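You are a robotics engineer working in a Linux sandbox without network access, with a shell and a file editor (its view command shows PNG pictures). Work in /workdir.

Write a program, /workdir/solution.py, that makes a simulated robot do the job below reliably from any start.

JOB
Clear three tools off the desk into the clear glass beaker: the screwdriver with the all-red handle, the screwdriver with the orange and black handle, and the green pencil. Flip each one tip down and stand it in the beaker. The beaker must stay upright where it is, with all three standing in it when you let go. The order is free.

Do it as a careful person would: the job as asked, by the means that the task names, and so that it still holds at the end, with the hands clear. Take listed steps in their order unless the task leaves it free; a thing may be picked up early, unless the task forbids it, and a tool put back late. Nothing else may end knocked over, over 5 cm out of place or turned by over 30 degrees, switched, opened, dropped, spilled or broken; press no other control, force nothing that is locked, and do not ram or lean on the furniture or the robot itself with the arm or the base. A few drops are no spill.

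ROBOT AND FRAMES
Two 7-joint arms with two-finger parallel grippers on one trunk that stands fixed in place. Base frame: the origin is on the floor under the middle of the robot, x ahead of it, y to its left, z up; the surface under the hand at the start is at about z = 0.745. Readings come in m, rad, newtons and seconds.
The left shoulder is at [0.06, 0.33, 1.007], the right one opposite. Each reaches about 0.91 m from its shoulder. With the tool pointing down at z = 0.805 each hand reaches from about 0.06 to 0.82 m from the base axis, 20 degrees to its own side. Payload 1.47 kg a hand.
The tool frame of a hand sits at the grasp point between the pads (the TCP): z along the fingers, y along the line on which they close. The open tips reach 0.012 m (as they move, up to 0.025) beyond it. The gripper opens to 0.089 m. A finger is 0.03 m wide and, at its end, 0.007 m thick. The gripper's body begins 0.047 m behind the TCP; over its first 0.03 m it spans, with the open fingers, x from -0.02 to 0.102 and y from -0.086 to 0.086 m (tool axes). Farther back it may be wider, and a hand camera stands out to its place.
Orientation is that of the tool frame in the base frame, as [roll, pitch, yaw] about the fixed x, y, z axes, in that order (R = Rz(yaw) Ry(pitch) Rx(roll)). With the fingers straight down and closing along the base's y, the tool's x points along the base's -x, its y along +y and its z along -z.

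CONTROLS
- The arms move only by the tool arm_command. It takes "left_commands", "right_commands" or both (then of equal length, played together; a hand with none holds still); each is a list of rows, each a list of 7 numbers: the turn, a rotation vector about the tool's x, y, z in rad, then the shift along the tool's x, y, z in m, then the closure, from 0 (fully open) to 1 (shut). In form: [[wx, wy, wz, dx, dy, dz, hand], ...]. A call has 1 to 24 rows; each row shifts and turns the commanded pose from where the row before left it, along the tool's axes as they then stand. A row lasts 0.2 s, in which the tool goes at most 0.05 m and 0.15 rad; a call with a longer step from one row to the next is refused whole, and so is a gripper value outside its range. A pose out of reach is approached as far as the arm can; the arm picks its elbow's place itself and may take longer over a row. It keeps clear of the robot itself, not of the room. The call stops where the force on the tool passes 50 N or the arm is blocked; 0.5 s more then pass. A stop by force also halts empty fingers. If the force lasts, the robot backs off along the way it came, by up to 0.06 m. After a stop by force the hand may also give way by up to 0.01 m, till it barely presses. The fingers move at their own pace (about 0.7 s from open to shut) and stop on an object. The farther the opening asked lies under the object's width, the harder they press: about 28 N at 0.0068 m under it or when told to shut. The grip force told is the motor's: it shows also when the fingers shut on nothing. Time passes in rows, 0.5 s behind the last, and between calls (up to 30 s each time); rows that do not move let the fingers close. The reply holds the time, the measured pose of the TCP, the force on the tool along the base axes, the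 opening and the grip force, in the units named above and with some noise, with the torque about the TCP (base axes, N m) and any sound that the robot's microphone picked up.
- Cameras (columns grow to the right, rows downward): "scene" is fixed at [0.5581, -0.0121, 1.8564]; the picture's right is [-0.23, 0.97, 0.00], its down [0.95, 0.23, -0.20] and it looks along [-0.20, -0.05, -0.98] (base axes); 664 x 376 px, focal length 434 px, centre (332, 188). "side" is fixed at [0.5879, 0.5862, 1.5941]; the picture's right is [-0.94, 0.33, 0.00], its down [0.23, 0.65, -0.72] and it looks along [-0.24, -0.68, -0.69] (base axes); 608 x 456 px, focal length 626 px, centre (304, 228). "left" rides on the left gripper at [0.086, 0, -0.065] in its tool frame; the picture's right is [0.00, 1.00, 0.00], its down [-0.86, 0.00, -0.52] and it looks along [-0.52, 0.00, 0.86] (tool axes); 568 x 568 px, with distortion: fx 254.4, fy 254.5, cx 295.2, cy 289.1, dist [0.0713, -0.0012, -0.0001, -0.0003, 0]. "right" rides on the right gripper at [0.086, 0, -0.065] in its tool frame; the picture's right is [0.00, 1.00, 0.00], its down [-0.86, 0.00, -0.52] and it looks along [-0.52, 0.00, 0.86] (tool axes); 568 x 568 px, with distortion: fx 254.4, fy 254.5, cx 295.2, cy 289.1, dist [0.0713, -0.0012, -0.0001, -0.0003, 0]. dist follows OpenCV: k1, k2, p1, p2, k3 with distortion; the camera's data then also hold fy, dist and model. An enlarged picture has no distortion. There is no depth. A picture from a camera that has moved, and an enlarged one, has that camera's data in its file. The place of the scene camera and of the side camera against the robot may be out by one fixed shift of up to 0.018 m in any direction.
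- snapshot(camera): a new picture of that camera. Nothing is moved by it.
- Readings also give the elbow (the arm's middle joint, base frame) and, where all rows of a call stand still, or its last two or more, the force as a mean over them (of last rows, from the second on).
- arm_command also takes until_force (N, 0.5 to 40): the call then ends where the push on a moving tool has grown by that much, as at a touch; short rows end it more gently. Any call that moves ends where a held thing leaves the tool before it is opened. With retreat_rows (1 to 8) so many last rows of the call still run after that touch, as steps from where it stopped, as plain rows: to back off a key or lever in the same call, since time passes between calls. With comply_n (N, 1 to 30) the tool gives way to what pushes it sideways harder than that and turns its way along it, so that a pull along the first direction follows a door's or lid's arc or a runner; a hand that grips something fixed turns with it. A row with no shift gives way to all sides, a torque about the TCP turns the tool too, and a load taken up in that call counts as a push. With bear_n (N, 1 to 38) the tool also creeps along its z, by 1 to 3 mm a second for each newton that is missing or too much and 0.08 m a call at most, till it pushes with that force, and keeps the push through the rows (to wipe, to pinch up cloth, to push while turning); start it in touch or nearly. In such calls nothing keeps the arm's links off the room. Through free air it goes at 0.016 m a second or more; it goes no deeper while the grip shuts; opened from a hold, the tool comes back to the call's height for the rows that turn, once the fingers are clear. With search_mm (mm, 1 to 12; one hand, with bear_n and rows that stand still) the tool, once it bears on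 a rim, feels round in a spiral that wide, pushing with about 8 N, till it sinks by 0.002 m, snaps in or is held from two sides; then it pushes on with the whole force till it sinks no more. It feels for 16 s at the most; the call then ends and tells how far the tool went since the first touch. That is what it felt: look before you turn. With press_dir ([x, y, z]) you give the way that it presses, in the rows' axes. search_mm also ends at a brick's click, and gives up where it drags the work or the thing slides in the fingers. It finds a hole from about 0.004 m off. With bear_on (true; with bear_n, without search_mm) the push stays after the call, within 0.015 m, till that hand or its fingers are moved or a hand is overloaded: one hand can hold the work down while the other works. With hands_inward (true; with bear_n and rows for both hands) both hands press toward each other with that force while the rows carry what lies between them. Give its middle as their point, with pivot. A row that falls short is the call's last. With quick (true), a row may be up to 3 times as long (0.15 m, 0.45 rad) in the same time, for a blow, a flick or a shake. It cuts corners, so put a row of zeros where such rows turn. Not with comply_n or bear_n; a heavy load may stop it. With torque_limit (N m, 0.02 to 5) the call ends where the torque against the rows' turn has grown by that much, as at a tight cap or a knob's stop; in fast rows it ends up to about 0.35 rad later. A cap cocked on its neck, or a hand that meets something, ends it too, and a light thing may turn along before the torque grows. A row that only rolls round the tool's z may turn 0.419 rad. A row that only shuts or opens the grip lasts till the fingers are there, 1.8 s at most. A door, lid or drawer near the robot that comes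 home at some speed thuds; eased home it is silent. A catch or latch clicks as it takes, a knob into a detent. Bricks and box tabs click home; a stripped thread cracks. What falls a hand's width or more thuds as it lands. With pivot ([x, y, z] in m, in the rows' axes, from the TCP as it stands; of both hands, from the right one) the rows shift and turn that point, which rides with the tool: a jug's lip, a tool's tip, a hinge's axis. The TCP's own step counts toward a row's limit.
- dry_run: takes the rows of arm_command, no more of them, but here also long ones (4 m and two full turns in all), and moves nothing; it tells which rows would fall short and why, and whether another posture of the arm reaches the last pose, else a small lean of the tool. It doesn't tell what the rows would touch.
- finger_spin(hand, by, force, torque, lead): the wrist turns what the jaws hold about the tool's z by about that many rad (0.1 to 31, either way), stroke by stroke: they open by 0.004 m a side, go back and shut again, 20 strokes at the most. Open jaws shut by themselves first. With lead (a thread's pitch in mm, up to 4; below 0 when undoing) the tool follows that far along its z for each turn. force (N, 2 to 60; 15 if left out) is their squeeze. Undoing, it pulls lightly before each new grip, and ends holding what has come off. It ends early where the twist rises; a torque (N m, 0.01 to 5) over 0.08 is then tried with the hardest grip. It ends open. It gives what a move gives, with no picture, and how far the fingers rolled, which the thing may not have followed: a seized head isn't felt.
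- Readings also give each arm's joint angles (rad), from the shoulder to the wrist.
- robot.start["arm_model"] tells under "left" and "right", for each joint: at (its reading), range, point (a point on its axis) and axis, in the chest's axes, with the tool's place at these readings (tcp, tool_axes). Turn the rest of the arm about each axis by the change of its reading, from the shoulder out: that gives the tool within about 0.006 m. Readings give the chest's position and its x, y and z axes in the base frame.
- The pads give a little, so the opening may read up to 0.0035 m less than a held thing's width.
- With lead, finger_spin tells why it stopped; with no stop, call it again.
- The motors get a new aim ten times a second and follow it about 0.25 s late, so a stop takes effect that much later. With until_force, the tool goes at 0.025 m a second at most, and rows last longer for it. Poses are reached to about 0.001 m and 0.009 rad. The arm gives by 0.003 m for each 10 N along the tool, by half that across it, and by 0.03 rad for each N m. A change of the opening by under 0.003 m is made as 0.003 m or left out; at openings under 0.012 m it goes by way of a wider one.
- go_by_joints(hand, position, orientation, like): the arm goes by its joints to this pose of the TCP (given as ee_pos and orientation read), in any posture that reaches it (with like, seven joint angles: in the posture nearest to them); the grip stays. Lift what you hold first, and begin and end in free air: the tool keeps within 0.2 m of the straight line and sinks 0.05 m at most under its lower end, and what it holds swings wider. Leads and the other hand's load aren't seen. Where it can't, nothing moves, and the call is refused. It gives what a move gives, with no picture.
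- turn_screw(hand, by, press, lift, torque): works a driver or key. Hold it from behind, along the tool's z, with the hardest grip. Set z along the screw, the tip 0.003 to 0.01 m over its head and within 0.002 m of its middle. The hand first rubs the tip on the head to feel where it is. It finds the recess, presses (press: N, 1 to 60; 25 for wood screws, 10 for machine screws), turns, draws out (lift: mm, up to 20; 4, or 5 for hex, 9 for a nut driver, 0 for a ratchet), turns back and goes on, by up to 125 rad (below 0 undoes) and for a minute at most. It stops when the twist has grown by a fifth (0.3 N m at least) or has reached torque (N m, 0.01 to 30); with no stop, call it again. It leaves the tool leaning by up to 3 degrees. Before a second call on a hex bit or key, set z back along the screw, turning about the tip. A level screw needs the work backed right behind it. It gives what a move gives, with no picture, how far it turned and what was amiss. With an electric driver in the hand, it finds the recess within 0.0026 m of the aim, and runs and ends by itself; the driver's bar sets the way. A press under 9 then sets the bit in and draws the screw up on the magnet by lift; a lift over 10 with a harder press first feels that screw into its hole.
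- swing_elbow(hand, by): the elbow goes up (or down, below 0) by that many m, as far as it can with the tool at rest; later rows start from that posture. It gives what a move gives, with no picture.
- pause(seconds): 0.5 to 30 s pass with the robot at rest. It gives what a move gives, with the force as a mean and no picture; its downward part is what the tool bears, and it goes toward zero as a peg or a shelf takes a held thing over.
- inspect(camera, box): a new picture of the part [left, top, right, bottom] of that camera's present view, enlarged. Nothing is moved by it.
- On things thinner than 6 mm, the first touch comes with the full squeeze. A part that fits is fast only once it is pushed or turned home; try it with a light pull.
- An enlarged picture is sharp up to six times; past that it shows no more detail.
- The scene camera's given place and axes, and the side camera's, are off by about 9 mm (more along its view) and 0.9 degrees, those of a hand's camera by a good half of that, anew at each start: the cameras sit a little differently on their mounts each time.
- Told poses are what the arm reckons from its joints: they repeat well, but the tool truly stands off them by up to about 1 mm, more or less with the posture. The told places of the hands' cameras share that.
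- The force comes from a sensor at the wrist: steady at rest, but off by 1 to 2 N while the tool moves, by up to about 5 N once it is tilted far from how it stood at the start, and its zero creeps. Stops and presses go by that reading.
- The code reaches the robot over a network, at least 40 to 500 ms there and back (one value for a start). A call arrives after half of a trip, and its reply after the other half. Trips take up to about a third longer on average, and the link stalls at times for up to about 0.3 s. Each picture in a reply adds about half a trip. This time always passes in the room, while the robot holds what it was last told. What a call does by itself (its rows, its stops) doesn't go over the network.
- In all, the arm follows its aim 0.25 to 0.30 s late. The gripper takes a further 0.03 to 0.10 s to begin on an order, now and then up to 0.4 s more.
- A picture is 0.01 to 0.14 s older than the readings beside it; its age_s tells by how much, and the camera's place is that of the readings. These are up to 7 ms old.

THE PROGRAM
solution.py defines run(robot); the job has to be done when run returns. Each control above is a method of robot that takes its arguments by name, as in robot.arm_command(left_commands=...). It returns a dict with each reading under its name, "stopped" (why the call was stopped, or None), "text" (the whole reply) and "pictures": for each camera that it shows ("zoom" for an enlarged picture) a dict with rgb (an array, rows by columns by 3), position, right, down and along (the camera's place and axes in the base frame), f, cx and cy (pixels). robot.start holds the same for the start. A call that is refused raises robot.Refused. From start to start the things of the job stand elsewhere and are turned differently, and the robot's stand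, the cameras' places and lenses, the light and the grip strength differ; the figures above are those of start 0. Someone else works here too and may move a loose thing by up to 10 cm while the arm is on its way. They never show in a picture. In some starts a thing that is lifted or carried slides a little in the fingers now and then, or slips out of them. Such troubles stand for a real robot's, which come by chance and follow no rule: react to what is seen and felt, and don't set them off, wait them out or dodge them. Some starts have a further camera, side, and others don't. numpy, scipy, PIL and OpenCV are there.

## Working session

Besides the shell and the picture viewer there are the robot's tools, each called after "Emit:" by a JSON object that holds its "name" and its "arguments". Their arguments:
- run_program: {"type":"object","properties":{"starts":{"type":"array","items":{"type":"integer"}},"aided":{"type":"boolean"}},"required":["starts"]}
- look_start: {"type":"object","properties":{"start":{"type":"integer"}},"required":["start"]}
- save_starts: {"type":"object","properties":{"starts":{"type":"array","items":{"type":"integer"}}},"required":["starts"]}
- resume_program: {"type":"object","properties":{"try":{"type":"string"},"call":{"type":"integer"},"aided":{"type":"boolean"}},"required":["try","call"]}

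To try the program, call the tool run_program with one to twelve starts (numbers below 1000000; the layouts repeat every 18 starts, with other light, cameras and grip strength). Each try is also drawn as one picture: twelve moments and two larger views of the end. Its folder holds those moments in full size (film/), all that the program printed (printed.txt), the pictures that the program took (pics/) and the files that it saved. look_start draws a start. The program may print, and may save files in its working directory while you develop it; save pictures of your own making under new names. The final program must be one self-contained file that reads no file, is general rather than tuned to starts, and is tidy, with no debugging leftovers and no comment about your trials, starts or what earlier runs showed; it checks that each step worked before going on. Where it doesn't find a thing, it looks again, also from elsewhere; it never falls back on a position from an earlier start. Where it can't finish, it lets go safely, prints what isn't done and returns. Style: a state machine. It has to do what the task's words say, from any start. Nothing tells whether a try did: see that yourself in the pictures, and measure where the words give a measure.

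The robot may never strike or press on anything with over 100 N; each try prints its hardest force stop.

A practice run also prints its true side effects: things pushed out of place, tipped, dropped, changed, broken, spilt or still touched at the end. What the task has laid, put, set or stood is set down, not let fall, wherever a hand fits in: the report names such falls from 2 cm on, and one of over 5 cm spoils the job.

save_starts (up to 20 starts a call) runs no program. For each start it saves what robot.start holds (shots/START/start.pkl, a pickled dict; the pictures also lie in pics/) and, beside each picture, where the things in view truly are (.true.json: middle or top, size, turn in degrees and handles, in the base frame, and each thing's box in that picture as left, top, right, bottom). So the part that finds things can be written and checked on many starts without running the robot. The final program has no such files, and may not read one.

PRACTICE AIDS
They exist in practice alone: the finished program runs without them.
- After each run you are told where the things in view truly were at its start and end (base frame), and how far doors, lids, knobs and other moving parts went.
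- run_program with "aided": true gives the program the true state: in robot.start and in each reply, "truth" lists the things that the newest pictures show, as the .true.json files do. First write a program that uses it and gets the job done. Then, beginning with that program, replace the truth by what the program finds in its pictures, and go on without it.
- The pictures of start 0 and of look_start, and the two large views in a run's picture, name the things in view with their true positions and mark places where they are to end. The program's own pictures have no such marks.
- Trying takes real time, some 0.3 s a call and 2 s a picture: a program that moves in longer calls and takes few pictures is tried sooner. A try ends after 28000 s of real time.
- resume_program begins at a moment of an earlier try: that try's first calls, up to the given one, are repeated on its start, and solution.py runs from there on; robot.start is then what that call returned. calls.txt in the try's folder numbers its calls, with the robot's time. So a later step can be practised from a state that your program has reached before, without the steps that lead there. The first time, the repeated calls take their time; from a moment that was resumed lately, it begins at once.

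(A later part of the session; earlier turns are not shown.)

```bash
cd /workdir && cat src/f_room.py src/g_rig.py
```

```text
# ------------------------------------------------------------------ what stands in the way

BENCH_X = 0.46          # the desk is bare up to here; beyond, it is crowded
CLUTTER_Z = 0.935       # nothing on it is taller
TRAVEL_Z = 0.975        # on long moves the arms and their loads stay above this
POLE = np.array([-0.1, 0.0])


class Clutter:
    """An upper bound of what stands on the crowded part of the desk: all that no picture has shown to be free."""
    STEP = 0.005
    LOW = np.array([0.36, -0.75, DESK_Z + 0.005])
    SHAPE = np.array([140, 300, 64])

    def __init__(self):
        self.levels = int((CLUTTER_Z - self.LOW[2]) / self.STEP) + 1
        cells = np.indices((*self.SHAPE[:2], self.levels), np.float32)
        self.cells = (self.LOW + self.STEP * np.moveaxis(cells, 0, -1)).astype(np.float32)
        self.taken = self.cells[..., 0] > BENCH_X
        self.measure()

    def carve(self, pictures, rods):
        """Frees all that lies on a line of sight to bare wood, and the places of the tools lying there."""
        for picture in pictures:
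            wood = picture.wood()
            for taken, cells in zip(self.taken, self.cells):
                taken &= picture.sample(wood, cells) < 0.9
        for rod in rods:
            balls = rod.balls(0.004)
            footprint = Balls(self.cells[:, :, :1] * [1, 1, 0], np.zeros(1))
            self.taken[footprint.gap_to(Balls(balls.centres * [1, 1, 0], balls.radii)) < 0.007, :12] = False
        self.measure()

    def measure(self):
        pieces = ndimage.label(self.taken, np.ones((3, 3, 3)))[0]
        real = np.bincount(pieces.ravel()) > 400
        real[pieces[..., 0]] = True
        solid = np.zeros(self.SHAPE, bool)
        solid[..., :self.levels] = np.logical_or.accumulate((self.taken & real[pieces])[..., ::-1], 2)[..., ::-1]
        self.distance = (self.STEP * ndimage.distance_transform_edt(~solid)).astype(np.float32)

    def gap(self, balls):
        cells = np.moveaxis((balls.centres - self.LOW) / self.STEP, -1, 0)
        distance = ndimage.map_coordinates(self.distance, cells, order=1, mode="nearest")
        return (distance - balls.radii).min(-1)


class Room:
    """All that is known to stand on the desk."""

    def __init__(self):
        self.clutter = Clutter()
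        self.beaker = None
        self.lying, self.standing = {}, {}

    def tools(self, without=None):
        rods = [*self.lying.values(), *self.standing.values()]
        return sum((rod.balls() for rod in rods if rod.kind is not without), NO_BALLS)

    def glass_gap(self, balls):
        if self.beaker is None:
            return np.ones(balls.centres.shape[:-2])
        out = np.linalg.norm(balls.centres[..., :2] - self.beaker[:2], axis=-1)
        beside = np.maximum(np.maximum(out - BEAKER_RADIUS, BEAKER_INSIDE - out), 0)
        return (np.hypot(beside, np.maximum(balls.centres[..., 2] - RIM_Z, 0)) - balls.radii).min(-1)

    def gap(self, balls, without=None):
        """How far each placement of the spheres keeps from all that stands on the desk."""
        return np.minimum.reduce([self.clutter.gap(balls), self.glass_gap(balls), balls.gap_to(self.tools(without))])


def lowest(balls):
    return (balls.centres[..., 2] - balls.radii).min(-1)


# ------------------------------------------------------------------ driving the robot

def other(hand):
    return HANDS[1 - HANDS.index(hand)]


def side_of(hand):
    return 1 if hand == "left" else -1


class Rig:
    """The robot's controls and its latest readings."""

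    def __init__(self, robot):
        self.robot, self.reading = robot, robot.start
        self.arms = {hand: Arm(robot.start, hand) for hand in HANDS}
        self.lenses = {hand: Lens() for hand in HANDS}
        self.asked_gap = {hand: self.gap(hand) for hand in HANDS}
        self.load = dict.fromkeys(HANDS)    # the tool in each hand, in the tool frame

    def pose(self, hand):
        return Pose(np.array(self.reading[f"{hand}_ee_pos"]),
                    Rotation.from_euler("xyz", self.reading[f"{hand}_orientation"]).as_matrix())

    def joints(self, hand):
        return np.array(self.reading[f"{hand}_joint angles"])

    def gap(self, hand):
        return self.reading[f"{hand}_finger_gap"]

    def grips(self, hand, kind):
        """Whether the shut fingers stand as far apart as the tool is thick."""
        return self.asked_gap[hand] == 0 and 0.55 * kind.width < self.gap(hand) < kind.width + 0.005

    def shape(self, hand):
        """The hand and its load in the tool frame."""
        return hand_balls(self.gap(hand)) + (self.load[hand].balls() if self.load[hand] else NO_BALLS)

    def body(self, hand):
        links = self.arms[hand].links(self.joints(hand)[None])[1]
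        return (hand_balls(self.gap(hand)).at(self.pose(hand)) + Balls(links.centres[0], links.radii)
                + self.arms[hand].column())

    def look(self, hand):
        data = self.robot.snapshot(camera=hand)["pictures"][hand]
        return Picture(data, self.lenses[hand], self.body(other(hand)), in_view(self.gap(hand)).at(self.pose(hand)))

    def rows(self, hand, poses, shift, angle):
        closure = float(np.clip(1 - self.asked_gap[hand] / FULL_GAP, 0, 1))
        at, rows = self.pose(hand), []
        for goal in poses:
            for pose in at.steps_to(goal, shift, angle):
                rows.append([*rotvec(at.R.T @ pose.R).tolist(), *(at.R.T @ (pose.p - at.p)).tolist(), closure])
                at = pose
        return rows

    def glide(self, hand, poses, shift=0.02, angle=0.08, touch=None):
        """Moves the hand in straight lines through the poses. Tells why it stopped short, if it did."""
        rows = self.rows(hand, poses, shift, angle)
        guard = {"until_force": touch} if touch else {}
        for i in range(0, len(rows), 24):
            self.reading = self.robot.arm_command(**{f"{hand}_commands": rows[i:i + 24]}, **guard)
            if self.reading["stopped"]:
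                return self.reading["stopped"]
        return None

    def move(self, hand, poses, shift=0.02, touch=None):
        """As glide, but the hand has to get there."""
        stopped = self.glide(hand, poses, shift, touch=touch)
        if stopped or np.linalg.norm(self.pose(hand).p - poses[-1].p) > 0.008:
            raise Trouble(f"the {hand} hand did not get through ({stopped or 'it fell short'})")

    def set_gap(self, hand, gap):
        if gap != self.asked_gap[hand]:
            self.asked_gap[hand] = gap
            self.glide(hand, [self.pose(hand)])

    def swing(self, hand, joints):
        """Goes by the joints to the given angles."""
        pose = self.arms[hand].pose(joints)
        with warnings.catch_warnings():
            warnings.simplefilter("ignore")
            orientation = Rotation.from_matrix(pose.R).as_euler("xyz")
        self.reading = self.robot.go_by_joints(hand=hand, position=pose.p.tolist(), orientation=orientation.tolist(),
                                               like=joints.tolist())
        if self.reading["stopped"]:
            raise Trouble(f"the {hand} arm was stopped on its way ({self.reading['stopped']})")

    def wait(self, seconds):
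        self.reading = self.robot.pause(seconds=seconds)
```

```bash
cd /workdir && cat src/h_planner.py
```

```text
# ------------------------------------------------------------------ planning

RIM_SLACK = 0.003       # a tool is let go this far short of leaning on the rim
RELEASE_PLAY = 0.012    # and the fingers open by this much
MOVING_COST = 7         # of laying a tool down elsewhere and taking it anew
LEAN_TOWARDS = {PENCIL: 0.0, RED_DRIVER: -2.0, ORANGE_DRIVER: 2.0}


def shortfall(gap, wanted):
    """0 where the gap is as wide as wanted, 1 where it has shrunk to nothing."""
    return np.maximum(1 - gap / wanted, 0) ** 2


def densely(poses, shift=0.015):
    return [poses[0]] + [pose for a, b in zip(poses, poses[1:]) for pose in a.steps_to(b, shift, 0.08)]


def camera_pose(eye, target, top):
    """The hand's pose that puts its camera at the eye, looking at the target."""
    R = frame(target - eye, np.cross(target - eye, top)) @ CAMERA_AXES_IN_HAND.T
    return Pose(eye - R @ CAMERA_IN_HAND, R)


@dataclass
class Grasp:
    """A way to take a lying tool: fingers tilted towards its tip, so that the hand is above it once it hangs."""
    tilt: float
    roll: float
    place: float
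    opening: float
    camera: int = 1     # 1 with the camera on the side of the tool's tip, -1 on the other

    def depth(self, rod):
        """How far past the tool's axis the fingers get before they would touch the desk."""
        floor = DESK_Z + rod.kind.width / 20 + (self.opening / 2 + 0.007) * abs(np.sin(self.roll))
        return (DESK_Z + rod.kind.height - floor) / np.cos(self.roll)

    def pose(self, rod, back=0.0):
        """The hand's pose with the finger tips just clear of the desk, or so far back from there."""
        level = unit(rod.axis * [1, 1, 0])
        down = -UP * np.cos(self.roll) + np.cross(level, UP) * np.sin(self.roll)
        R = frame(down * np.cos(self.tilt) - level * np.sin(self.tilt), -self.camera * level)
        centre = (rod.tip + self.place * rod.axis) * [1, 1, 0] + (DESK_Z + rod.kind.height) * UP
        tips = centre + (self.depth(rod) - 0.015 * abs(np.sin(self.tilt)) - back) * down
        return Pose(tips - finger_reach(max(rod.kind.width, 0.018)) * R[:, 2], R)

    def hover(self, rod):
        back = self.pose(rod, 0.13)
        return back.shifted(UP * (TRAVEL_Z + 0.04 - back.p[2]))

    def path(self, rod):
        return [self.hover(rod), self.pose(rod, 0.13), self.pose(rod)]


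@dataclass
class Insertion:
    """The hand's poses on the way into the beaker and out again."""
    ready: Pose
    entry: Pose
    seated: Pose
    back: Pose
    clear: Pose

    def __getitem__(self, index):
        return Insertion(*(pose[index] for pose in self.poses()))

    def poses(self):
        return [self.ready, self.entry, self.seated, self.back, self.clear]


def insertions(choice, held, beaker):
    """Hand poses for rows of: way of the lean, tip's place behind and beside the centre, spin, entry's offset."""
    azimuth, behind, beside, spin, offset = choice.T
    out, across, depth = heading(azimuth), heading(azimuth + np.pi / 2), RIM_Z - FLOOR_Z
    tip = beaker - behind[:, None] * out + beside[:, None] * across
    lean = np.zeros(len(choice))
    for _ in range(3):
        ring = BEAKER_INSIDE - RIM_SLACK - held.kind.radius(depth / np.cos(lean) + 0.003) / np.cos(lean)
        lean = np.arctan((behind + np.sqrt(np.maximum(ring ** 2 - beside ** 2, 0))) / depth)
    axis = heading(azimuth, lean)
    R = frame(axis, heading(spin)) @ frame(held.axis, np.array([0.0, 1.0, 0.0])).T
    entry = beaker + offset[:, None] * out + beside[:, None] * across + (depth + 0.015) * UP
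    ready = entry + axis * (TRAVEL_Z + 0.012 - entry[:, 2:]) / axis[:, 2:]
    seated = Pose(tip - R @ held.tip, R)
    back = seated.shifted(-0.07 * R[:, :, 2])
    clear = back.shifted(np.maximum(TRAVEL_Z + 0.012 - lowest(hand_balls(FULL_GAP).at(back)), 0)[:, None] * UP)
    return Insertion(Pose(ready - R @ held.tip, R), Pose(entry - R @ held.tip, R), seated, back, clear)


def swept(balls, start, end, count):
    """The spheres at so many places between two stacks of poses of like orientation."""
    return Balls(balls.at(start).centres + np.linspace(0, 1, count)[:, None, None, None] * (end.p - start.p)[:, None],
                 balls.radii)


class Planner:
    """Finds poses, postures and ways that keep clear of the room and of the robot itself."""

    def __init__(self, rig, room):
        self.rig, self.room = rig, room

    # ---- postures and long moves

    def self_gap(self, hand, joints, shape, neighbour):
        """For rows of joint angles: the arm's spheres, and their distance from the rest of the robot.

        Of the distance from the other arm and from the pole, a part is held back as a margin.
        """
        arm = self.rig.arms[hand]
        tool, links = arm.links(joints)
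        head = shape.at(tool)
        whole = head + links
        pole = (np.linalg.norm(whole.centres[..., :2] - POLE, axis=-1) - 0.045 - whole.radii).min(-1)
        upper = np.linalg.norm(head.centres[:, :, None] - links.centres[:, None, -5:], axis=-1)
        upper = (upper - head.radii[:, None] - links.radii[-5:]).min((1, 2))
        column = (head + links[:WRIST_BALLS]).gap_to(arm.column())
        return whole, np.minimum.reduce([whole.gap_to(neighbour) - 0.025, pole - 0.015, upper, column])

    def travel_gap(self, hand, joints, shape, neighbour):
        """Above 0 where the arm is high enough and far enough from the rest of the robot for a long move."""
        whole, gap = self.self_gap(hand, joints, shape, neighbour)
        low = whole.centres[..., 2] - whole.radii
        low[:, len(shape.radii):] += 0.02
        low[:, -3:] = np.inf
        return np.minimum(gap - 0.012, low.min(-1) - TRAVEL_Z)

    def posture(self, hand, poses, shape, neighbour, origin=None):
        """Cost and joint angles of the best posture at the first pose from which the arm gets through the others."""
        arm = self.rig.arms[hand]
        joints = arm.postures(poses[0])
        if len(joints):
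            joints = joints[self.travel_gap(hand, joints, shape, neighbour) > 0]
        if not len(joints):
            return np.inf, None
        origin = self.rig.joints(hand) if origin is None else origin
        cost = arm.awkwardness(joints) + 0.1 * np.abs(joints - origin).sum(1)
        if len(poses) > 1:
            few = np.argsort(cost)[:48:2]
            joints, cost = joints[few], cost[few] / 2 + self.passage(hand, joints[few], poses, neighbour)
        return cost.min(), joints[np.argmin(cost)]

    def passage(self, hand, joints, poses, neighbour, margin=0.003):
        """What it costs each posture to follow the poses in straight lines; infinite where it can't."""
        arm = self.rig.arms[hand]
        track, fine = arm.follow(joints, densely(poses, 0.025))
        flat = track.reshape(-1, 7)
        whole, gap = self.self_gap(hand, flat, hand_balls(0.04)[-3:], neighbour)
        gap = np.minimum.reduce([gap, self.room.gap(whole) - 0.008, self.room.gap(whole[3:]) - 0.025,
                                 lowest(whole) - DESK_Z - 0.03]).reshape(track.shape[:2]).min(1)
        cost = arm.awkwardness(flat).reshape(track.shape[:2]).max(1) / 2 + 3 * shortfall(gap, 0.03)
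        return np.where(fine & (gap > margin), cost, np.inf)

    def route(self, hand, goal, detour):
        """Joint angles to pass on the way to the goal, with the joints turning evenly in between."""
        arm, start = self.rig.arms[hand], self.rig.joints(hand)
        shape, neighbour = self.rig.shape(hand), self.rig.body(other(hand))
        allowed = min(0, *self.travel_gap(hand, np.array([start, goal]), shape, neighbour)) - 0.004

        def free(a, b):
            joints = np.linspace(a, b, int(np.abs(a - b).max() / 0.06) + 2)
            return self.travel_gap(hand, joints, shape, neighbour).min() > allowed

        def extended(tree, via):
            nearest = sorted(tree, key=lambda way: np.abs(way[-1] - via).sum())[:2]
            return next((way + [via] for way in nearest if free(way[-1], via)), None)

        if not detour and free(start, goal):
            return [goal]
        trees, found = ([[start]], [[goal]]), []
        for attempt in range(900):
            via = start + RANDOM.uniform(0.2, 0.8) * (goal - start) + RANDOM.normal(0, 0.1 + attempt / 900, 7)
            via = np.clip(via, arm.low + 0.25, arm.high - 0.25)
            if self.travel_gap(hand, via[None], shape, neighbour)[0] > 0:
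                ways = [extended(tree, via) for tree in trees]
                if all(ways):
                    found.append(ways[0] + ways[1][-2::-1])
                else:
                    for tree, way in zip(trees, ways):
                        tree += [way] if way else []
            if len(found) > 5 or (found and attempt > 150):
                break
        if not found:
            raise Trouble(f"there is no free way for the {hand} arm")
        return min(found, key=lambda way: np.linalg.norm(np.diff(way, axis=0), axis=1).sum())[1:]

    def legs(self, hand, start, end):
        """Cuts a move by the joints into parts in which the tool keeps near the straight line."""
        places = self.rig.arms[hand].forward(np.linspace(start, end, 13))[0].p
        stray = np.linalg.norm(places - np.linspace(places[0], places[-1], 13), axis=1).max()
        if stray < 0.12 and places[:, 2].min() > min(places[0, 2], places[-1, 2]) - 0.03:
            return [end]
        return self.legs(hand, start, (start + end) / 2) + self.legs(hand, (start + end) / 2, end)

    def escape(self, hand):
        """Poses that take the hand from wherever it is up to the height for long moves."""
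        pose, shape, load = self.rig.pose(hand), self.rig.shape(hand), self.rig.load[hand]
        firsts = [0.0 * UP, -0.04 * pose.R[:, 2], -0.07 * pose.R[:, 2], 0.05 * (UP - pose.R[:, 2])]
        if load is not None and load.at(pose).axis[2] > 0.5:
            firsts += [0.12 * load.at(pose).axis, 0.06 * (load.at(pose).axis + UP)]
        options = []
        for first in firsts:
            middle = pose.shifted(first)
            top = middle.shifted(UP * max(TRAVEL_Z + 0.012 - lowest(shape.at(middle)), 0))
            gaps = self.room.gap(shape.at(stacked(densely([pose, middle, top], 0.008))))
            follows = self.rig.arms[hand].follow(self.rig.joints(hand)[None], densely([pose, middle, top]))[1][0]
            cost = shortfall(gaps, 0.02).mean() + shortfall(gaps, 0.02).max() + np.linalg.norm(first)
            options.append((cost + 0.3 * (not follows), [middle, top]))
        return min(options, key=lambda option: option[0])[1]

    # ---- taking a tool

    def grasp_gap(self, grasp, rod):
        poses = stacked(densely(grasp.path(rod)[1:], 0.01))
        balls = hand_balls(grasp.opening).at(poses)
        return min(self.room.gap(balls, rod.kind).min(), lowest(balls[FINGER_BALLS:]).min() - DESK_Z + 0.01)

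    def grasps(self, rod, anywhere=False):
        """Cost and grasp for all the ways that leave the hand room, best first.

        With anywhere, also those that only serve to move the tool to a better place.
        """
        kind = rod.kind
        rolls = [0] if kind is PENCIL else [0, 4, -4, 8, -8] + [12, -12] * anywhere
        if anywhere:
            tilts, places, cameras = [0, 10, -10, 20, -20, 30, -30], kind.holds, [1, -1]
        else:
            tilts, places, cameras = [20, 15, 25, 10, 30] if kind is PENCIL else [30, 25, 35, 20, 15], kind.grips, [1]
        options = []
        for tilt, roll, place, play, camera in product(tilts, rolls, places, (0.024, 0.014, 0.009), cameras):
            grasp = Grasp(np.radians(tilt), np.radians(roll), place, kind.width + play, camera)
            gap = self.grasp_gap(grasp, rod)
            if gap > 0.003:
                options.append((8 * shortfall(gap, 0.022) + 0.035 * abs(tilt - tilts[0]) + 0.025 * roll ** 2
                                + 15 * abs(place - places[0]) + 3 * shortfall(play, 0.024), grasp))
        return sorted(options, key=lambda option: option[0])

    def pick(self, hand, rod, grasps):
        """Cost, grasp and hovering posture for this hand; the cost is infinite if it can't."""
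        best, tried, neighbour = (np.inf, None, None), set(), self.rig.arms[other(hand)].column()
        for cost, grasp in grasps:
            attitude = grasp.tilt, np.sign(grasp.roll), grasp.camera, round(grasp.place / 0.04)
            if cost < best[0] - 1 and attitude not in tried:
                tried.add(attitude)
                effort, joints = self.posture(hand, grasp.path(rod), hand_balls(grasp.opening), neighbour)
                best = min(best, (cost + effort, grasp, joints), key=lambda option: option[0])
        return best

    def approach(self, rod):
        """The easiest hand, grasp and hovering posture for the tool, and whether it has to be moved first; or None."""
        options = []
        for anywhere in (False, True):
            grasps = self.grasps(rod, anywhere)
            for hand in HANDS:
                cost, grasp, joints = self.pick(hand, rod, grasps)
                if np.isfinite(cost) and anywhere:
                    cost += MOVING_COST
                elif np.isfinite(cost):
                    held, neighbour = rod.seen_from(grasp.pose(rod)), self.rig.arms[other(hand)].column()
                    cost += min(self.insertion(hand, held, joints, neighbour)[0], 20)
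                options.append((cost, hand, grasp, joints, anywhere))
            best = min(options, key=lambda option: option[0])
            if best[0] < MOVING_COST + 1:
                break
        return best[1:] if np.isfinite(best[0]) else None

    def lay_down(self, hand, pictures):
        """Hovering posture and hand pose to lay the load down on bare desk, where it is easy to take again."""
        held, shape = self.rig.load[hand], self.rig.shape(hand)
        kind, woods = held.kind, [(picture, picture.wood()) for picture in pictures]
        regrasp = Grasp(np.radians(25), 0.0, kind.grips[0], kind.width + 0.024)
        here, options = held.at(self.rig.pose(hand)), []
        for x, y, yaw in RANDOM.uniform((0.24, -0.25, -np.pi), (0.46, 0.4, np.pi), (500, 3)):
            rod = lying(kind, np.array([x, y, 0]), yaw)
            ground = (rod.points(np.linspace(-0.03, kind.length + 0.03, 9))
                      + np.array([-0.05, 0.05])[:, None, None] * heading(yaw + np.pi / 2))
            if np.any([picture.sample(wood, ground) > 0.5 for picture, wood in woods], 0).all():
                R = max((frame(rod.axis, side * heading(yaw + np.pi / 2)) @ frame(held.axis, np.eye(3)[1]).T
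                         for side in (-1, 1)), key=lambda R: -R[2, 2])
                pose = Pose(rod.tip - R @ held.tip, R)
                gap = min(self.room.gap(shape.at(pose)), self.room.gap(hand_balls(FULL_GAP).at(regrasp.pose(rod))))
                if gap > 0.01:
                    options.append((6 * shortfall(gap, 0.06) + 2 * rod.distance_to(here), pose, rod))
        best = np.inf, None, None
        for cost, pose, rod in sorted(options, key=lambda option: option[0])[:40]:
            if cost < best[0] - 1:
                hover = pose.shifted(UP * (TRAVEL_Z + 0.012 - lowest(shape.at(pose))))
                effort, joints = self.posture(hand, [hover, pose], shape, self.rig.body(other(hand)))
                again = min(self.pick(taker, rod, [(0, regrasp)])[0] for taker in HANDS)
                best = min(best, (cost + effort + min(again, 8), joints, pose), key=lambda option: option[0])
        if not np.isfinite(best[0]):
            raise Trouble(f"there is no free place to lay the {kind.name} down")
        return best[1:]

    # ---- standing a tool in the beaker

    def insertion_costs(self, choice, held, steps):
        """Cost of each row of choices, judged at so many places along the way; infinite where it is too tight."""
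        kind, room = held.kind, self.room
        way = insertions(choice, held, room.beaker)
        standing = sum((rod.balls(0.005) for rod in room.standing.values()), NO_BALLS)
        rod = swept(held.balls(0.005), way.seated, way.entry, 2 * steps - 1)
        glass, neighbours = room.glass_gap(rod).min(0), rod.gap_to(standing).min(0)
        hand = hand_balls(kind.width + RELEASE_PLAY)
        around = np.minimum.reduce([room.gap(swept(hand, way.seated, end, steps), kind).min(0)
                                    for end in (way.entry, way.back)[:steps]])
        around = np.minimum(around, lowest(hand.at(way.seated)) - DESK_Z - 0.01)
        azimuth, behind, beside = choice.T[:3]
        wall, later = BEAKER_INSIDE - np.hypot(behind, beside), len(KINDS) - 1 - len(room.standing)
        cost = (4 * shortfall(glass, RIM_SLACK) + 4 * shortfall(neighbours, 0.009) + 6 * shortfall(around, 0.022)
                + 1.5 * later * wrap(azimuth - LEAN_TOWARDS[kind]) ** 2
                + ((behind - 0.015) / 0.015) ** 2 + ((beside - 0.007) / 0.012) ** 2 + 12 * shortfall(wall, 0.013))
        return np.where((glass > 0.001) & (wall > 0.006) & (neighbours > 0.0) & (around > 0.003), cost, np.inf)

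    def insertion(self, hand, held, origin, neighbour):
        """Cost, choice (see insertions) and posture at the ready pose; the cost is infinite if there is none."""
        choice = RANDOM.uniform((-np.pi, 0.0, -0.016, -np.pi, -0.008), (np.pi, 0.023, 0.016, np.pi, 0.016), (8000, 5))
        fingers = insertions(choice, held, self.room.beaker).seated.R[:, :, 2]
        choice = choice[(fingers[:, 1] * side_of(hand) < 0.3) & (fingers[:, 2] < 0.1)]
        choice = choice[np.argsort(self.insertion_costs(choice, held, 1))[:400]]
        costs, ways = self.insertion_costs(choice, held, 6), insertions(choice, held, self.room.beaker)
        arm, shape = self.rig.arms[hand], hand_balls(held.kind.width) + held.balls()
        ease = np.full(len(choice), np.inf)
        for i in np.flatnonzero(np.isfinite(costs)):
            ease[i] = np.min(arm.awkwardness(arm.postures(ways.seated[i])), initial=np.inf)
        best = np.inf, None, None
        for rank, i in enumerate(np.argsort(costs + ease)[:40]):
            if np.isfinite(costs[i] + ease[i]) and (rank < 8 or not np.isfinite(best[0])):
                effort, joints = self.posture(hand, ways[i].poses(), shape, neighbour, origin)
                best = min(best, (costs[i] + effort, choice[i], joints), key=lambda option: option[0])
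        return best

    def adjusted(self, hand, choice):
        """The best choice near the given one for things as they stand now, or None."""
        held, joints, neighbour = self.rig.load[hand], self.rig.joints(hand), self.rig.body(other(hand))
        for spread in (1, 3, 0.3):
            steps = RANDOM.standard_normal((400, 5)) * RANDOM.random((400, 1)) * spread
            steps[0] = 0
            trials = choice + steps * [0.12, 0.004, 0.004, 0.12, 0.005]
            trials[:, 1:3] = np.clip(trials[:, 1:3], (0.0, -0.017), (0.025, 0.017))
            costs = self.insertion_costs(trials, held, 6) + 0.02 * (steps ** 2).sum(1)
            ways = insertions(trials, held, self.room.beaker)
            for i in np.argsort(costs)[:12]:
                poses = [self.rig.pose(hand), ways.seated[i], ways.back[i]]
                if np.isfinite(costs[i] + self.passage(hand, joints[None], poses, neighbour, margin=-0.008)):
                    return trials[i]
        return None

    # ---- looking

    def station(self, hand, eye, target, tops):
        """The best posture for looking from the eye at the target, with one of the tops up in the picture."""
        shape, neighbour = self.rig.shape(hand), self.rig.body(other(hand))
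        return min((self.posture(hand, [camera_pose(eye, target, top)], shape, neighbour) for top in tops),
                   key=lambda option: option[0])[1]

    def lookout(self, hand, way):
        """A posture from which this hand sees the rim and the other hand's load, out of that hand's way."""
        carrier, beaker = other(hand), self.room.beaker
        arm, held = self.rig.arms[carrier], self.rig.load[carrier]
        track = arm.follow(self.rig.joints(carrier)[None], densely(way.poses(), 0.04))[0][0][::2]
        tools, links = arm.links(track)
        moving = hand_balls(0.05).at(tools) + links
        busy = (Balls(moving.centres.reshape(-1, 3), np.tile(moving.radii, len(track)))
                + held.balls().at(way.ready) + self.rig.body(carrier))
        standing, places = self.room.tools(), np.linspace(0, held.kind.length, 10)
        scenes = [(rim_points(beaker)[::2], standing + self.rig.shape(carrier).at(way.entry), 3.0),
                  (held.at(way.ready).points(places), hand_balls(held.kind.width).at(way.ready), 2.0),
                  (held.at(way.entry).points(places), standing + hand_balls(held.kind.width).at(way.entry), 2.0)]
        shape, own, options = self.rig.shape(hand), in_view(self.rig.gap(hand)), []
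        for azimuth, lean, distance, spin in RANDOM.uniform((-np.pi, 0.35, 0.28, -np.pi), (np.pi, 1.0, 0.42, np.pi),
                                                            (2500, 4)):
            eye = beaker + 0.1 * UP + distance * heading(azimuth, lean)
            pose = camera_pose(eye, beaker + 0.15 * UP, heading(spin))
            if lowest(shape.at(pose)) > TRAVEL_Z and shape.at(pose).gap_to(busy) > 0.05:
                cost = abs(lean - 0.55) + 6 * distance + (1 - abs(heading(azimuth) @ way.entry.R[:, 1])) / 2
                for points, screens, weight in scenes:
                    local = (points - eye) @ pose.R @ CAMERA_AXES_IN_HAND
                    seen = (np.abs(local[:, :2]).max(1) < 0.95 * local[:, 2]) & ~hidden(eye, points, screens + own.at(pose))
                    cost += weight * (1 - seen.mean())
                options.append((cost, pose))
        best = np.inf, None
        for cost, pose in sorted(options, key=lambda option: option[0]):
            if cost < best[0] - 0.2:
                effort, joints = self.posture(hand, [pose], shape, busy)
                best = min(best, (cost + effort / 3, joints), key=lambda option: option[0])
        return best[1]
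```

```bash
cd /workdir && cat src/i_job.py
```

```text
# ------------------------------------------------------------------ the job

# For the left hand, mirrored for the right: the camera's place, what it looks at, and what is up in its picture.
SURVEY_VIEWS = [((0.36, 0.30, 1.15), (0.34, 0.24, DESK_Z), (0, -1, 0)),
                ((0.50, 0.20, 1.15), (0.42, 0.20, DESK_Z), (1, 0, 0)),
                ((0.27, 0.08, 1.12), (0.38, 0.12, DESK_Z), (-1, -0.6, 0))]
FURTHER_VIEWS = [((0.62, 0.25, 1.2), (0.64, 0.25, DESK_Z), (1, 0, 0)),
                 ((0.40, 0.00, 1.2), (0.36, 0.00, DESK_Z), (0, -1, 0)),
                 ((0.64, 0.05, 1.2), (0.66, 0.05, DESK_Z), (1, -0.5, 0)),
                 ((0.42, 0.48, 1.2), (0.36, 0.48, DESK_Z), (1, 0, 0))]
CHECK_VIEWS = [(0.0, 0.17), (-0.03, 0.2), (0.15, 0.14), (-0.12, 0.12)]    # ahead of and beside the beaker
ANY_TOP = heading(np.arange(0, 2 * np.pi, np.pi / 6))
MOST_TRIES = 10         # for each tool
MOST_CARRIES = 3        # for each grasp
MOST_TROUBLES = 20


class Job:
    """The state machine. Each state does one step, checks it and returns the next state."""

    def __init__(self, robot):
        self.rig, self.room = Rig(robot), Room()
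        self.planner = Planner(self.rig, self.room)
        self.refusal = robot.Refused
        self.calibrated = False
        self.pictures = []          # those of the latest survey
        self.studied = []           # places among the clutter that have been looked at from all sides
        self.tries = dict.fromkeys(KINDS, 0)
        self.troubles = 0
        self.hand = self.kind = self.grasp = self.hover = self.choice = None
        self.carries = 0            # how often the tool in hand has been taken to the beaker

    def run(self):
        state = self.survey
        while state is not None:
            try:
                state = state()
            except (Trouble, self.refusal) as trouble:
                print(f"{state.__name__}: {trouble}")
                self.troubles += 1
                state = self.recover if self.troubles < MOST_TROUBLES else self.give_up
        self.report()

    # ---- states

    def survey(self):
        """Finds the beaker and the tools; where one is missing, looks from further places."""
        self.pictures = self.tour(SURVEY_VIEWS)
        if not self.calibrated:
            self.calibrated = calibrate(self.pictures, list(self.rig.lenses.values())) > 100
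        if not self.take_stock():
            self.pictures += self.tour(FURTHER_VIEWS)
            self.take_stock()
        if self.room.beaker is None:
            return self.give_up
        self.room.clutter.carve(self.pictures, self.room.lying.values())
        return self.carry if self.holding() else self.choose

    def choose(self):
        """Picks the next tool, and the hand and grasp that get it into the beaker most easily."""
        waiting = [kind for kind in KINDS if kind in self.room.lying and self.tries[kind] < MOST_TRIES]
        if not waiting:
            return self.finish
        for self.kind in waiting:
            self.study_surroundings()
            plan = self.planner.approach(self.room.lying[self.kind])
            if plan is not None:
                self.hand, self.grasp, self.hover, move_first = plan
                self.carries = MOST_CARRIES if move_first else 0
                self.tries[self.kind] += 1
                return self.reach
        for kind in waiting:
            self.tries[kind] += MOST_TRIES // 2
        self.studied.clear()
        raise Trouble(f"neither hand has room to take the {self.kind.name}")

    def reach(self):
        """Brings the hand over the tool and makes sure that things are still where they were."""
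        self.park(other(self.hand))
        self.rig.set_gap(self.hand, self.grasp.opening)
        self.travel(self.hand, self.hover)
        picture, expected = self.rig.look(self.hand), self.room.lying[self.kind]
        rod = self.find_again(expected, [picture]) or search_lying(self.kind, [picture])
        if rod is None:
            raise Trouble(f"the {self.kind.name} is no longer where it was")
        self.room.lying[self.kind] = rod
        if self.beaker_moved([picture]):
            return self.survey
        return self.take if rod.distance_to(expected) < 0.012 else self.choose

    def take(self):
        """Goes down to the tool, looking again on the way, and shuts the fingers on it."""
        rig, hand, grasp, rod = self.rig, self.hand, self.grasp, self.room.lying[self.kind]
        rig.move(hand, [grasp.pose(rod, 0.13)])
        for back, shift in ((0.06, 0.005), (0.012, 0.005), (0.0, 0.002)):
            if self.planner.grasp_gap(grasp, rod) < 0:
                raise Trouble(f"there is too little room beside the {self.kind.name}")
            stopped = rig.glide(hand, [grasp.pose(rod, back)], shift, touch=4)
            if stopped and np.linalg.norm(rig.pose(hand).p - grasp.pose(rod).p) > 0.004:
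                raise Trouble(f"the hand met something on its way down to the {self.kind.name}")
            if back:
                expected, rod = rod, self.find_again(rod, [rig.look(hand)])
                if rod is None or rod.distance_to(expected) > 0.015:
                    raise Trouble(f"the {self.kind.name} has been moved")
                self.room.lying[self.kind] = rod
        if stopped:
            rig.glide(hand, [rig.pose(hand).shifted(0.001 * UP)])
        rig.set_gap(hand, 0)
        if not rig.grips(hand, self.kind):
            raise Trouble(f"the fingers did not shut on the {self.kind.name}")
        held = self.room.lying.pop(self.kind).seen_from(rig.pose(hand))
        rig.load[hand] = Rod(self.kind, held.tip * [1, 0, 1], unit(held.axis * [1, 0, 1]))
        return self.lift

    def lift(self):
        """Raises the tool along the way that the hand came, and sees how it sits in the fingers."""
        rig, hand = self.rig, self.hand
        rod = rig.load[hand].at(rig.pose(hand))
        rig.move(hand, [self.grasp.pose(rod, 0.02)], 0.004)
        rig.move(hand, [self.grasp.pose(rod, 0.13), self.grasp.hover(rod)], 0.015)
        self.see_load([rig.look(hand)])
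        return self.carry

    def carry(self):
        """Turns the tool tip down over the beaker, and brings the other hand's camera to watch."""
        rig, hand = self.rig, self.hand
        self.carries += 1
        if self.carries > MOST_CARRIES:
            return self.set_aside
        self.park(other(hand))
        cost, self.choice, joints = self.planner.insertion(hand, rig.load[hand], rig.joints(hand), rig.body(other(hand)))
        if not np.isfinite(cost):
            return self.set_aside
        self.travel(hand, joints)
        return self.aim

    def aim(self):
        """Measures beaker and tool from both hands, and brings the tip just over the rim."""
        for _ in range(3):
            lookout = self.planner.lookout(other(self.hand), self.way())
            if lookout is not None:
                self.travel(other(self.hand), lookout)
            before = self.room.beaker
            if self.watch():
                break
        else:
            return self.survey
        if np.linalg.norm(self.room.beaker - before) > 0.02 or not self.adjust():
            return self.carry
        self.rig.move(self.hand, [self.way().entry.shifted(0.02 * UP)], 0.012)
        return self.insert

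    def insert(self):
        """Lowers the tool until its tip touches the beaker's floor."""
        rig, hand = self.rig, self.hand
        for share in (0.0, 0.45, 0.85):
            before = self.room.beaker
            if not self.watch() or np.linalg.norm(self.room.beaker - before) > 0.01 or not self.adjust():
                raise Trouble("the way into the beaker is not as it was")
            way = self.way()
            rig.move(hand, [way.entry.towards(way.seated, share)], 0.005, touch=3)
        touched = rig.glide(hand, [way.seated.shifted(0.004 * UP), way.seated.shifted(-0.01 * UP)], 0.002, touch=2)
        self.check_grip()
        if abs(rig.load[hand].at(rig.pose(hand)).tip[2] - FLOOR_Z) > 0.006:
            self.watch()
        if not touched or abs(rig.load[hand].at(rig.pose(hand)).tip[2] - FLOOR_Z) > 0.01:
            raise Trouble(f"the tip of the {self.kind.name} did not come to rest on the beaker's floor")
        return self.release

    def release(self):
        """Lets the tool lean on the rim and draws the fingers back from it."""
        rig, hand, pose = self.rig, self.hand, self.rig.pose(self.hand)
        rig.set_gap(hand, self.kind.width + RELEASE_PLAY)
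        self.room.standing[self.kind], rig.load[hand] = rig.load[hand].at(pose), None
        rig.move(hand, [pose.shifted(-0.04 * pose.R[:, 2])], 0.005)
        self.raise_hand(hand)
        return self.check

    def check(self):
        """Sees from both hands that all that has been put into the beaker stands in it."""
        room, pictures = self.room, [self.rig.look(other(self.hand))]
        for hand, (ahead, aside) in zip((self.hand, other(self.hand)) * 2, CHECK_VIEWS):
            eye = room.beaker + [ahead, aside * side_of(hand), 0.39]
            pictures += self.view(hand, eye, room.beaker + 0.1 * UP, ANY_TOP)
            self.beaker_moved(pictures[-2:])
            found = {kind: self.find_standing(kind, pictures, guess) for kind, guess in room.standing.items()}
            if all(found.values()):
                room.standing = found
                return self.choose
        return self.survey

    def set_aside(self):
        """Lays the tool in hand down on a free place, to take it anew."""
        self.lay_down()
        rod = self.find_again(self.room.lying[self.kind], [self.rig.look(self.hand)])
        if rod is None:
            return self.survey
        self.room.lying[self.kind] = rod
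        return self.choose

    def recover(self):
        """Gets both hands up and clear after a step has failed, then takes stock again."""
        self.clear_hands()
        return self.carry if self.holding() else self.survey

    def give_up(self):
        """Puts down what is held and clears away, as far as that can be done."""
        for step in (self.clear_hands, self.lay_down, self.finish):
            try:
                step()
            except (Trouble, self.refusal) as trouble:
                print(f"giving up: {trouble}")

    def finish(self):
        for hand in HANDS:
            self.park(hand)

    def report(self):
        if self.room.beaker is None:
            print("Not done: the beaker was not found standing.")
        for kind in KINDS:
            if kind not in self.room.standing:
                print(f"Not done: the {kind.name} " + ("is not in the beaker." if kind in self.room.lying
                                                       else "was not seen in the beaker or on the desk."))
        if len(self.room.standing) == len(KINDS):
            print("All three tools stand tip down in the beaker.")

    # ---- moving

    def travel(self, hand, goal):
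        for detour in (False, True, True):
            try:
                for via in self.planner.route(hand, goal, detour):
                    for leg in self.planner.legs(hand, self.rig.joints(hand), via):
                        self.rig.swing(hand, leg)
                return
            except self.refusal:
                continue
        raise Trouble(f"the {hand} arm refuses the ways found for it")

    def park(self, hand):
        pose = Pose(np.array([0.27, 0.52 * side_of(hand), 1.1]), frame(-UP, np.array([0.0, -side_of(hand), 0.0])))
        if np.linalg.norm(self.rig.pose(hand).p - pose.p) > 0.03:
            joints = self.planner.posture(hand, [pose], self.rig.shape(hand), self.rig.body(other(hand)))[1]
            if joints is not None:
                self.travel(hand, joints)

    def raise_hand(self, hand):
        if lowest(self.rig.shape(hand).at(self.rig.pose(hand))) < TRAVEL_Z - 0.01:
            self.rig.glide(hand, self.planner.escape(hand), 0.012)

    def clear_hands(self):
        rig = self.rig
        for hand in HANDS:
            if rig.load[hand] and not rig.grips(hand, rig.load[hand].kind):
                print(f"The {rig.load[hand].kind.name} has slipped out of the fingers.")
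                rig.load[hand] = None
            elif not rig.load[hand] and rig.asked_gap[hand] == 0:
                rig.set_gap(hand, self.grasp.opening)
            self.raise_hand(hand)

    def lay_down(self):
        rig, hand = self.rig, self.hand
        if not self.holding():
            return
        self.park(other(hand))
        joints, pose = self.planner.lay_down(hand, self.pictures)
        self.travel(hand, joints)
        rig.move(hand, [pose.shifted(0.04 * UP)], 0.015)
        rig.glide(hand, [pose.shifted(0.01 * UP)], 0.005, touch=3) or rig.glide(hand, [pose.shifted(-0.006 * UP)],
                                                                               0.002, touch=3)
        rig.set_gap(hand, self.kind.width + 2 * RELEASE_PLAY)
        self.room.lying[self.kind], rig.load[hand] = rig.load[hand].at(rig.pose(hand)), None
        rig.move(hand, [rig.pose(hand).shifted(0.04 * UP)], 0.008)
        self.raise_hand(hand)

    def holding(self):
        return any(self.rig.load.values())

    def check_grip(self):
        if not self.rig.grips(self.hand, self.kind):
            raise Trouble(f"the {self.kind.name} is no longer held")

    def way(self):
        return insertions(self.choice[None], self.rig.load[self.hand], self.room.beaker)[0]

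    def adjust(self):
        choice = self.planner.adjusted(self.hand, self.choice)
        if choice is not None:
            self.choice = choice
        return choice is not None

    # ---- looking

    def view(self, hand, eye, target, tops):
        """The picture from that place as a list; empty if the hand can't get there."""
        joints = self.planner.station(hand, eye, target, tops)
        if joints is None:
            return []
        self.rig.set_gap(hand, FULL_GAP)
        self.travel(hand, joints)
        return [self.rig.look(hand)]

    def tour(self, views):
        pictures = []
        for hand in HANDS:
            if not self.rig.load[hand]:
                self.park(other(hand))
                for eye, target, top in np.array(views) * [1, side_of(hand), 1]:
                    pictures += self.view(hand, eye, target, [top])
        return pictures

    def take_stock(self):
        """Searches the survey's pictures for everything. Tells whether all was found."""
        room, guesses = self.room, self.room.standing
        room.beaker, room.lying, room.standing = search_beaker(self.pictures), {}, {}
        loose = [kind for kind in KINDS if not (self.holding() and kind is self.kind)]
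        for kind in loose:
            flat, upright = search_lying(kind, self.pictures), None
            if room.beaker is not None:
                upright = self.find_standing(kind, self.pictures, guesses.get(kind))
            if upright and not (flat and likeness(flat[None], self.pictures) > likeness(upright[None], self.pictures)):
                room.standing[kind] = upright
            elif flat:
                room.lying[kind] = flat
        return room.beaker is not None and len(room.lying) + len(room.standing) == len(loose)

    def study_surroundings(self):
        """Looks from several sides at a tool that lies among the clutter, to learn how much room there is."""
        rod = self.room.lying[self.kind]
        place = rod.grip()
        if (self.room.clutter.gap(Balls(place[None] + 0.1 * UP, np.zeros(1))) > 0.1
                or any(np.linalg.norm(place - known) < 0.03 for known in self.studied)):
            return
        hand = HANDS[int(place[1] < 0)]
        self.park(other(hand))
        pictures = []
        for offset in ((0.06, -0.07), (-0.08, -0.03), (0.0, 0.09), (0.03, 0.22)):
            pictures += self.view(hand, place + [*offset, 0.39], place, heading(np.radians([0, 30, -30])))
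        self.room.lying[self.kind] = self.find_again(rod, pictures) or search_lying(self.kind, pictures) or rod
        self.room.clutter.carve(pictures, self.room.lying.values())
        self.studied.append(place)

    def find_again(self, rod, pictures):
        """The lying tool's place if it is at or near the expected one, else None."""
        rod = fit_lying(rod, pictures, 0.003)
        return rod if quality(rod, pictures) > GOOD else None

    def find_standing(self, kind, pictures, guess):
        """The tool's place if two pictures agree that it stands in the beaker, else None."""
        rod = search_standing(kind, self.room.beaker, pictures, guess)
        marks = evidence(rod, pictures, self.room.tools(without=kind))[1]
        return rod if stands_in(rod, self.room.beaker) and (marks > 0.7 * GOOD).sum() >= 2 else None

    def beaker_moved(self, pictures):
        """Takes note if the pictures show the beaker's rim somewhere else."""
        room = self.room
        found = search_beaker(pictures, room.beaker[:2] - 0.17, room.beaker[:2] + 0.17)
        if (found is None or np.linalg.norm(found - room.beaker) < 0.008
                or beaker_quality(found, pictures) < 0.2 + beaker_quality(fit_beaker(room.beaker, pictures), pictures)):
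            return False
        print("The beaker has been moved.")
        room.standing = {kind: Rod(kind, rod.tip + found - room.beaker, rod.axis) for kind, rod in room.standing.items()}
        room.beaker = found
        return True

    def see_load(self, pictures):
        """Updates where the tool sits in the fingers. Tells whether the pictures show it."""
        self.check_grip()
        pose = self.rig.pose(self.hand)
        held = fit_held(self.rig.load[self.hand], pose, pictures)
        seen = quality(held.at(pose), pictures) > GOOD
        if seen:
            self.rig.load[self.hand] = held
        return seen

    def watch(self):
        """Looks from both hands at the beaker and at the tool in hand. Tells whether both were seen."""
        room, pictures = self.room, [self.rig.look(other(self.hand)), self.rig.look(self.hand)]
        seen = self.see_load(pictures)
        screens = room.tools() + self.rig.load[self.hand].at(self.rig.pose(self.hand)).balls()
        self.beaker_moved(pictures[:1])
        centre = fit_beaker(room.beaker, pictures)
        if beaker_quality(centre, pictures, screens) < 0.7 * GOOD:
            return False
        room.beaker = centre
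        return seen


def run(robot):
    Job(robot).run()
```

```bash
cd /workdir && cat dev/debug.py dev/sum.sh dev/ends.py; ls runs | tail -30; python3 -m pyflakes --version; python3 -m pycodestyle --version; python3 -m pylint --version
```

```text
# ================= DEBUG (practice only)
import pickle, time, resource
np.set_printoptions(precision=4,suppress=True,linewidth=190)
_TRUE={PENCIL:'pencil',RED_DRIVER:'insulated screwdriver',ORANGE_DRIVER:'cross screwdriver'}
_F=[None]
def _p(*a):
    if _F[0] is None:_F[0]=open('debug.txt','w')
    print(*a,file=_F[0],flush=True)
_D={'T':{},'log':[],'job':None,'fresh':set()}
class _Spy:
    def __init__(s,robot):
        s.robot=robot;s.start=robot.start;s.Refused=robot.Refused;s.n=0;s.see(robot.start)
    def see(s,r):
        for t in r.get('truth',[]):
            o=_D['T'].get(t['name']);_D['T'][t['name']]=t
            if o and t['name'] not in _TRUE.values() and np.linalg.norm(np.array(o['centre'])-t['centre'])>0.0025 and 'corners' not in t and 'valve' not in t['name'] and 'shield' not in t['name']:_p('   !! moved',t['name'],o['centre'],t['centre'],t.get('tilt'))
    def __getattr__(s,name):
        f=getattr(s.robot,name)
        def g(**k):
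            try:r=f(**k)
            except s.Refused as e:_p('   !! refused',name,e);raise
            s.n+=1
            if name=='snapshot':s.see(r);_D['fresh']={t['name'] for t in r.get('truth',[])}
            if r.get('stopped'):
                h=k.get('hand') or ('left' if 'left_commands' in k else 'right');_p('   call',s.n,'stopped:',r['stopped'][:90],r[h+'_contact_force'],r[h+'_finger_gap'])
            ex=[l for l in r['text'].split('\n') if any(w in l.lower() for w in ('sound','thud','short','heard'))]
            if ex:_p('   call',s.n,'text:',ex)
            return r
        return g
def _err(rod):
    t=_D['T'].get(_TRUE[rod.kind])
    if not t:return ''
    mid=rod.tip+rod.axis*rod.kind.length/2
    return f"{rod.kind.name[:3]} err {((mid-t['centre'])*1000).round(1)} lean {np.degrees(np.arccos(rod.axis[2])):.0f} az {np.degrees(np.arctan2(rod.axis[1],rod.axis[0])):.0f} (true tilt {t['tilt']} foot {t['foot_top_z'][0]})"
def _berr(j):
    t=_D['T'].get('glass beaker');b=j.room.beaker
    return '' if not t or b is None else f"beaker err {((b-t['centre'])[:2]*1000).round(1)}"
def _wrap(name):
    f=getattr(Job,name)
    def g(j,*a):
        t0=time.process_time();n0=j.rig.robot.n
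        _D['state']=name
        try:r=f(j,*a)
        except Exception as e:_p('   TROUBLE',name,repr(e));raise
        finally:_p(f"[{name}] calls {n0+1}-{j.rig.robot.n} t={j.rig.reading['time_s']:.0f} cpu={time.process_time()-t0:.1f} mem={resource.getrusage(0).ru_maxrss//1000}")
        if name=='survey':_p('   ',j.room.beaker,_berr(j),[_err(r) or k.name for k,r in j.room.lying.items()],'standing',[_err(r) or k.name for k,r in j.room.standing.items()])
        if name=='choose' and r.__name__=='reach':_p('   ',j.kind.name[:3],j.hand,np.degrees([j.grasp.tilt,j.grasp.roll]),round(j.grasp.place,3),round(j.grasp.opening,3),j.grasp.camera,'gap %.4f'%j.planner.grasp_gap(j.grasp,j.room.lying[j.kind]),'carries',j.carries)
        if name=='take':_p('    gap',j.rig.gap(j.hand),'held',j.rig.load[j.hand].tip,j.rig.load[j.hand].axis)
        if name=='lift':_p('    held',j.rig.load[j.hand].tip,j.rig.load[j.hand].axis,_err(j.rig.load[j.hand].at(j.rig.pose(j.hand))))
        if name=='insert':_p('    choice',j.choice,'tip',j.rig.load[j.hand].at(j.rig.pose(j.hand)).tip-j.room.beaker,'cost',j.planner.insertion_costs(j.choice[None],j.rig.load[j.hand],6))
        if name=='check':_p('   ',_berr(j),[_err(r) or (k.name[:3],r.tip-j.room.beaker,r.axis) for k,r in j.room.standing.items()])
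        return r
    g.__name__=name;setattr(Job,name,g)
for _n in 'survey choose reach take lift carry aim insert release check set_aside recover give_up finish'.split():_wrap(_n)
_watch=Job.watch
def _w(j):
    ok=_watch(j);L=j.rig.load[j.hand];pics=_D['last'];rod=L.at(j.rig.pose(j.hand))
    _p('    watch',ok,L.tip,L.axis,_err(rod),_berr(j),'marks',evidence(rod,pics)[1].round(2),[round(beaker_quality(j.room.beaker,[p],j.room.tools()+rod.balls()),2) for p in pics])
    return ok
Job.watch=_w
_again=Job.find_again
def _a(j,rod,pics):
    r=_again(j,rod,pics);_p('    again',r and _err(r),r and 'q %.2f d %.4f'%(quality(r,pics),r.distance_to(rod)));return r
Job.find_again=_a
_look=Rig.look
def _l(rig,hand):
    p=_look(rig,hand);j=_D['job']
    _D['log'].append(_plain((rig.robot.n,p,hand,dict(_D['T']),set(_D['fresh']),{h:(rig.pose(h),rig.gap(h),rig.load[h],rig.joints(h)) for h in HANDS},j.room.beaker,dict(j.room.lying),dict(j.room.standing),_D.get('state'))))
    _D['last']=_D.get('last',[])[-1:]+[p]
    return p
Rig.look=_l
def _plain(x):
    if isinstance(x,Rod):return ('rod',x.kind.name,x.tip,x.axis)
    if isinstance(x,Pose):return ('pose',x.p,x.R)
    if isinstance(x,Kind):return x.name
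    if isinstance(x,Picture):return ('pic',x.lens.offset,x.lens.wood,x.body.centres,x.body.radii,x.own.centres,x.own.radii)
    if isinstance(x,dict):return {_plain(k):_plain(v) for k,v in x.items()}
    if isinstance(x,(list,tuple)):return [_plain(v) for v in x]
    return x
_swing=Rig.swing
def _s(rig,hand,q):
    t0=rig.reading['time_s'];q0=rig.joints(hand);_swing(rig,hand,q)
    if rig.load[hand]:
        P=rig.arms[hand].forward(np.linspace(q0,q,12))[0].p;_p('    swing loaded',P.min(0).round(2),P.max(0).round(2),'dq %.1f t %.1f'%(np.abs(q-q0).max(),rig.reading['time_s']-t0))
Rig.swing=_s
def run(robot):
    _D['T'].clear();_D['log'].clear()
    j=_D['job']=Job(_Spy(robot))
    try:j.run()
    finally:pickle.dump((_D['log']),open('log.pkl','wb'))
#!/bin/bash
# short digest of runs: dev/sum.sh 010
cd /workdir
for d in runs/$1_start*; do echo "== $d"; grep -h "TROUBLE\|!!\|text:\|watch False\|^\[survey\|^\[set_aside\|^\[finish\|^\[give\|carries" $d/debug.txt | cut -c1-150 | sed 's/calls //'; tail -2 $d/printed.txt | cut -c1-200; done
exec(open('dev/logs.py').read())
# crops of the last hand pictures round the beaker: python3 dev/ends.py 011
ims=[]
for d in sorted(glob.glob(f'runs/{sys.argv[1]}_start*')):
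    col=[]
    for f in sorted(f for f in glob.glob(d+'/pics/*.png') if '/000_' not in f)[-2:]:
        j=json.load(open(f[:-3]+'json'));j['rgb']=np.array(Image.open(f).convert('RGB'));p=Picture(j,Lens())
        L=pickle.load(open(d+'/log.pkl','rb'))[-1] if os.path.exists(d+'/log.pkl') else None
        c=p.project(L[6]+0.1*UP) if L else p.centre
        x,y=np.clip(c-110,0,568-220).astype(int);im=cv2.resize(p.rgb[y:y+220,x:x+220,::-1],(300,300),interpolation=cv2.INTER_CUBIC)
        cv2.putText(im,d.split('_')[-1],(4,14),0,0.5,(0,255,255),1);col.append(im)
    ims.append(np.vstack(col))
while len(ims)%6:ims.append(ims[0]*0)
cv2.imwrite('dev/m.png',np.vstack([np.hstack(ims[i:i+6]) for i in range(0,len(ims),6)]))
003_start0
004_start0
005_start0
006_start1
006_start10
006_start14
006_start15
006_start17
006_start2
006_start3
006_start5
006_start7
007_start0
008_start0
009_start21
009_start22
009_start24
009_start26
010_start21
010_start27
010_start29
010_start30
010_start31
010_start34
011_start37
011_start38
011_start41
011_start43
011_start46
011_start50
python3.13: No module named pyflakes
python3.13: No module named pycodestyle
python3.13: No module named pylint
```

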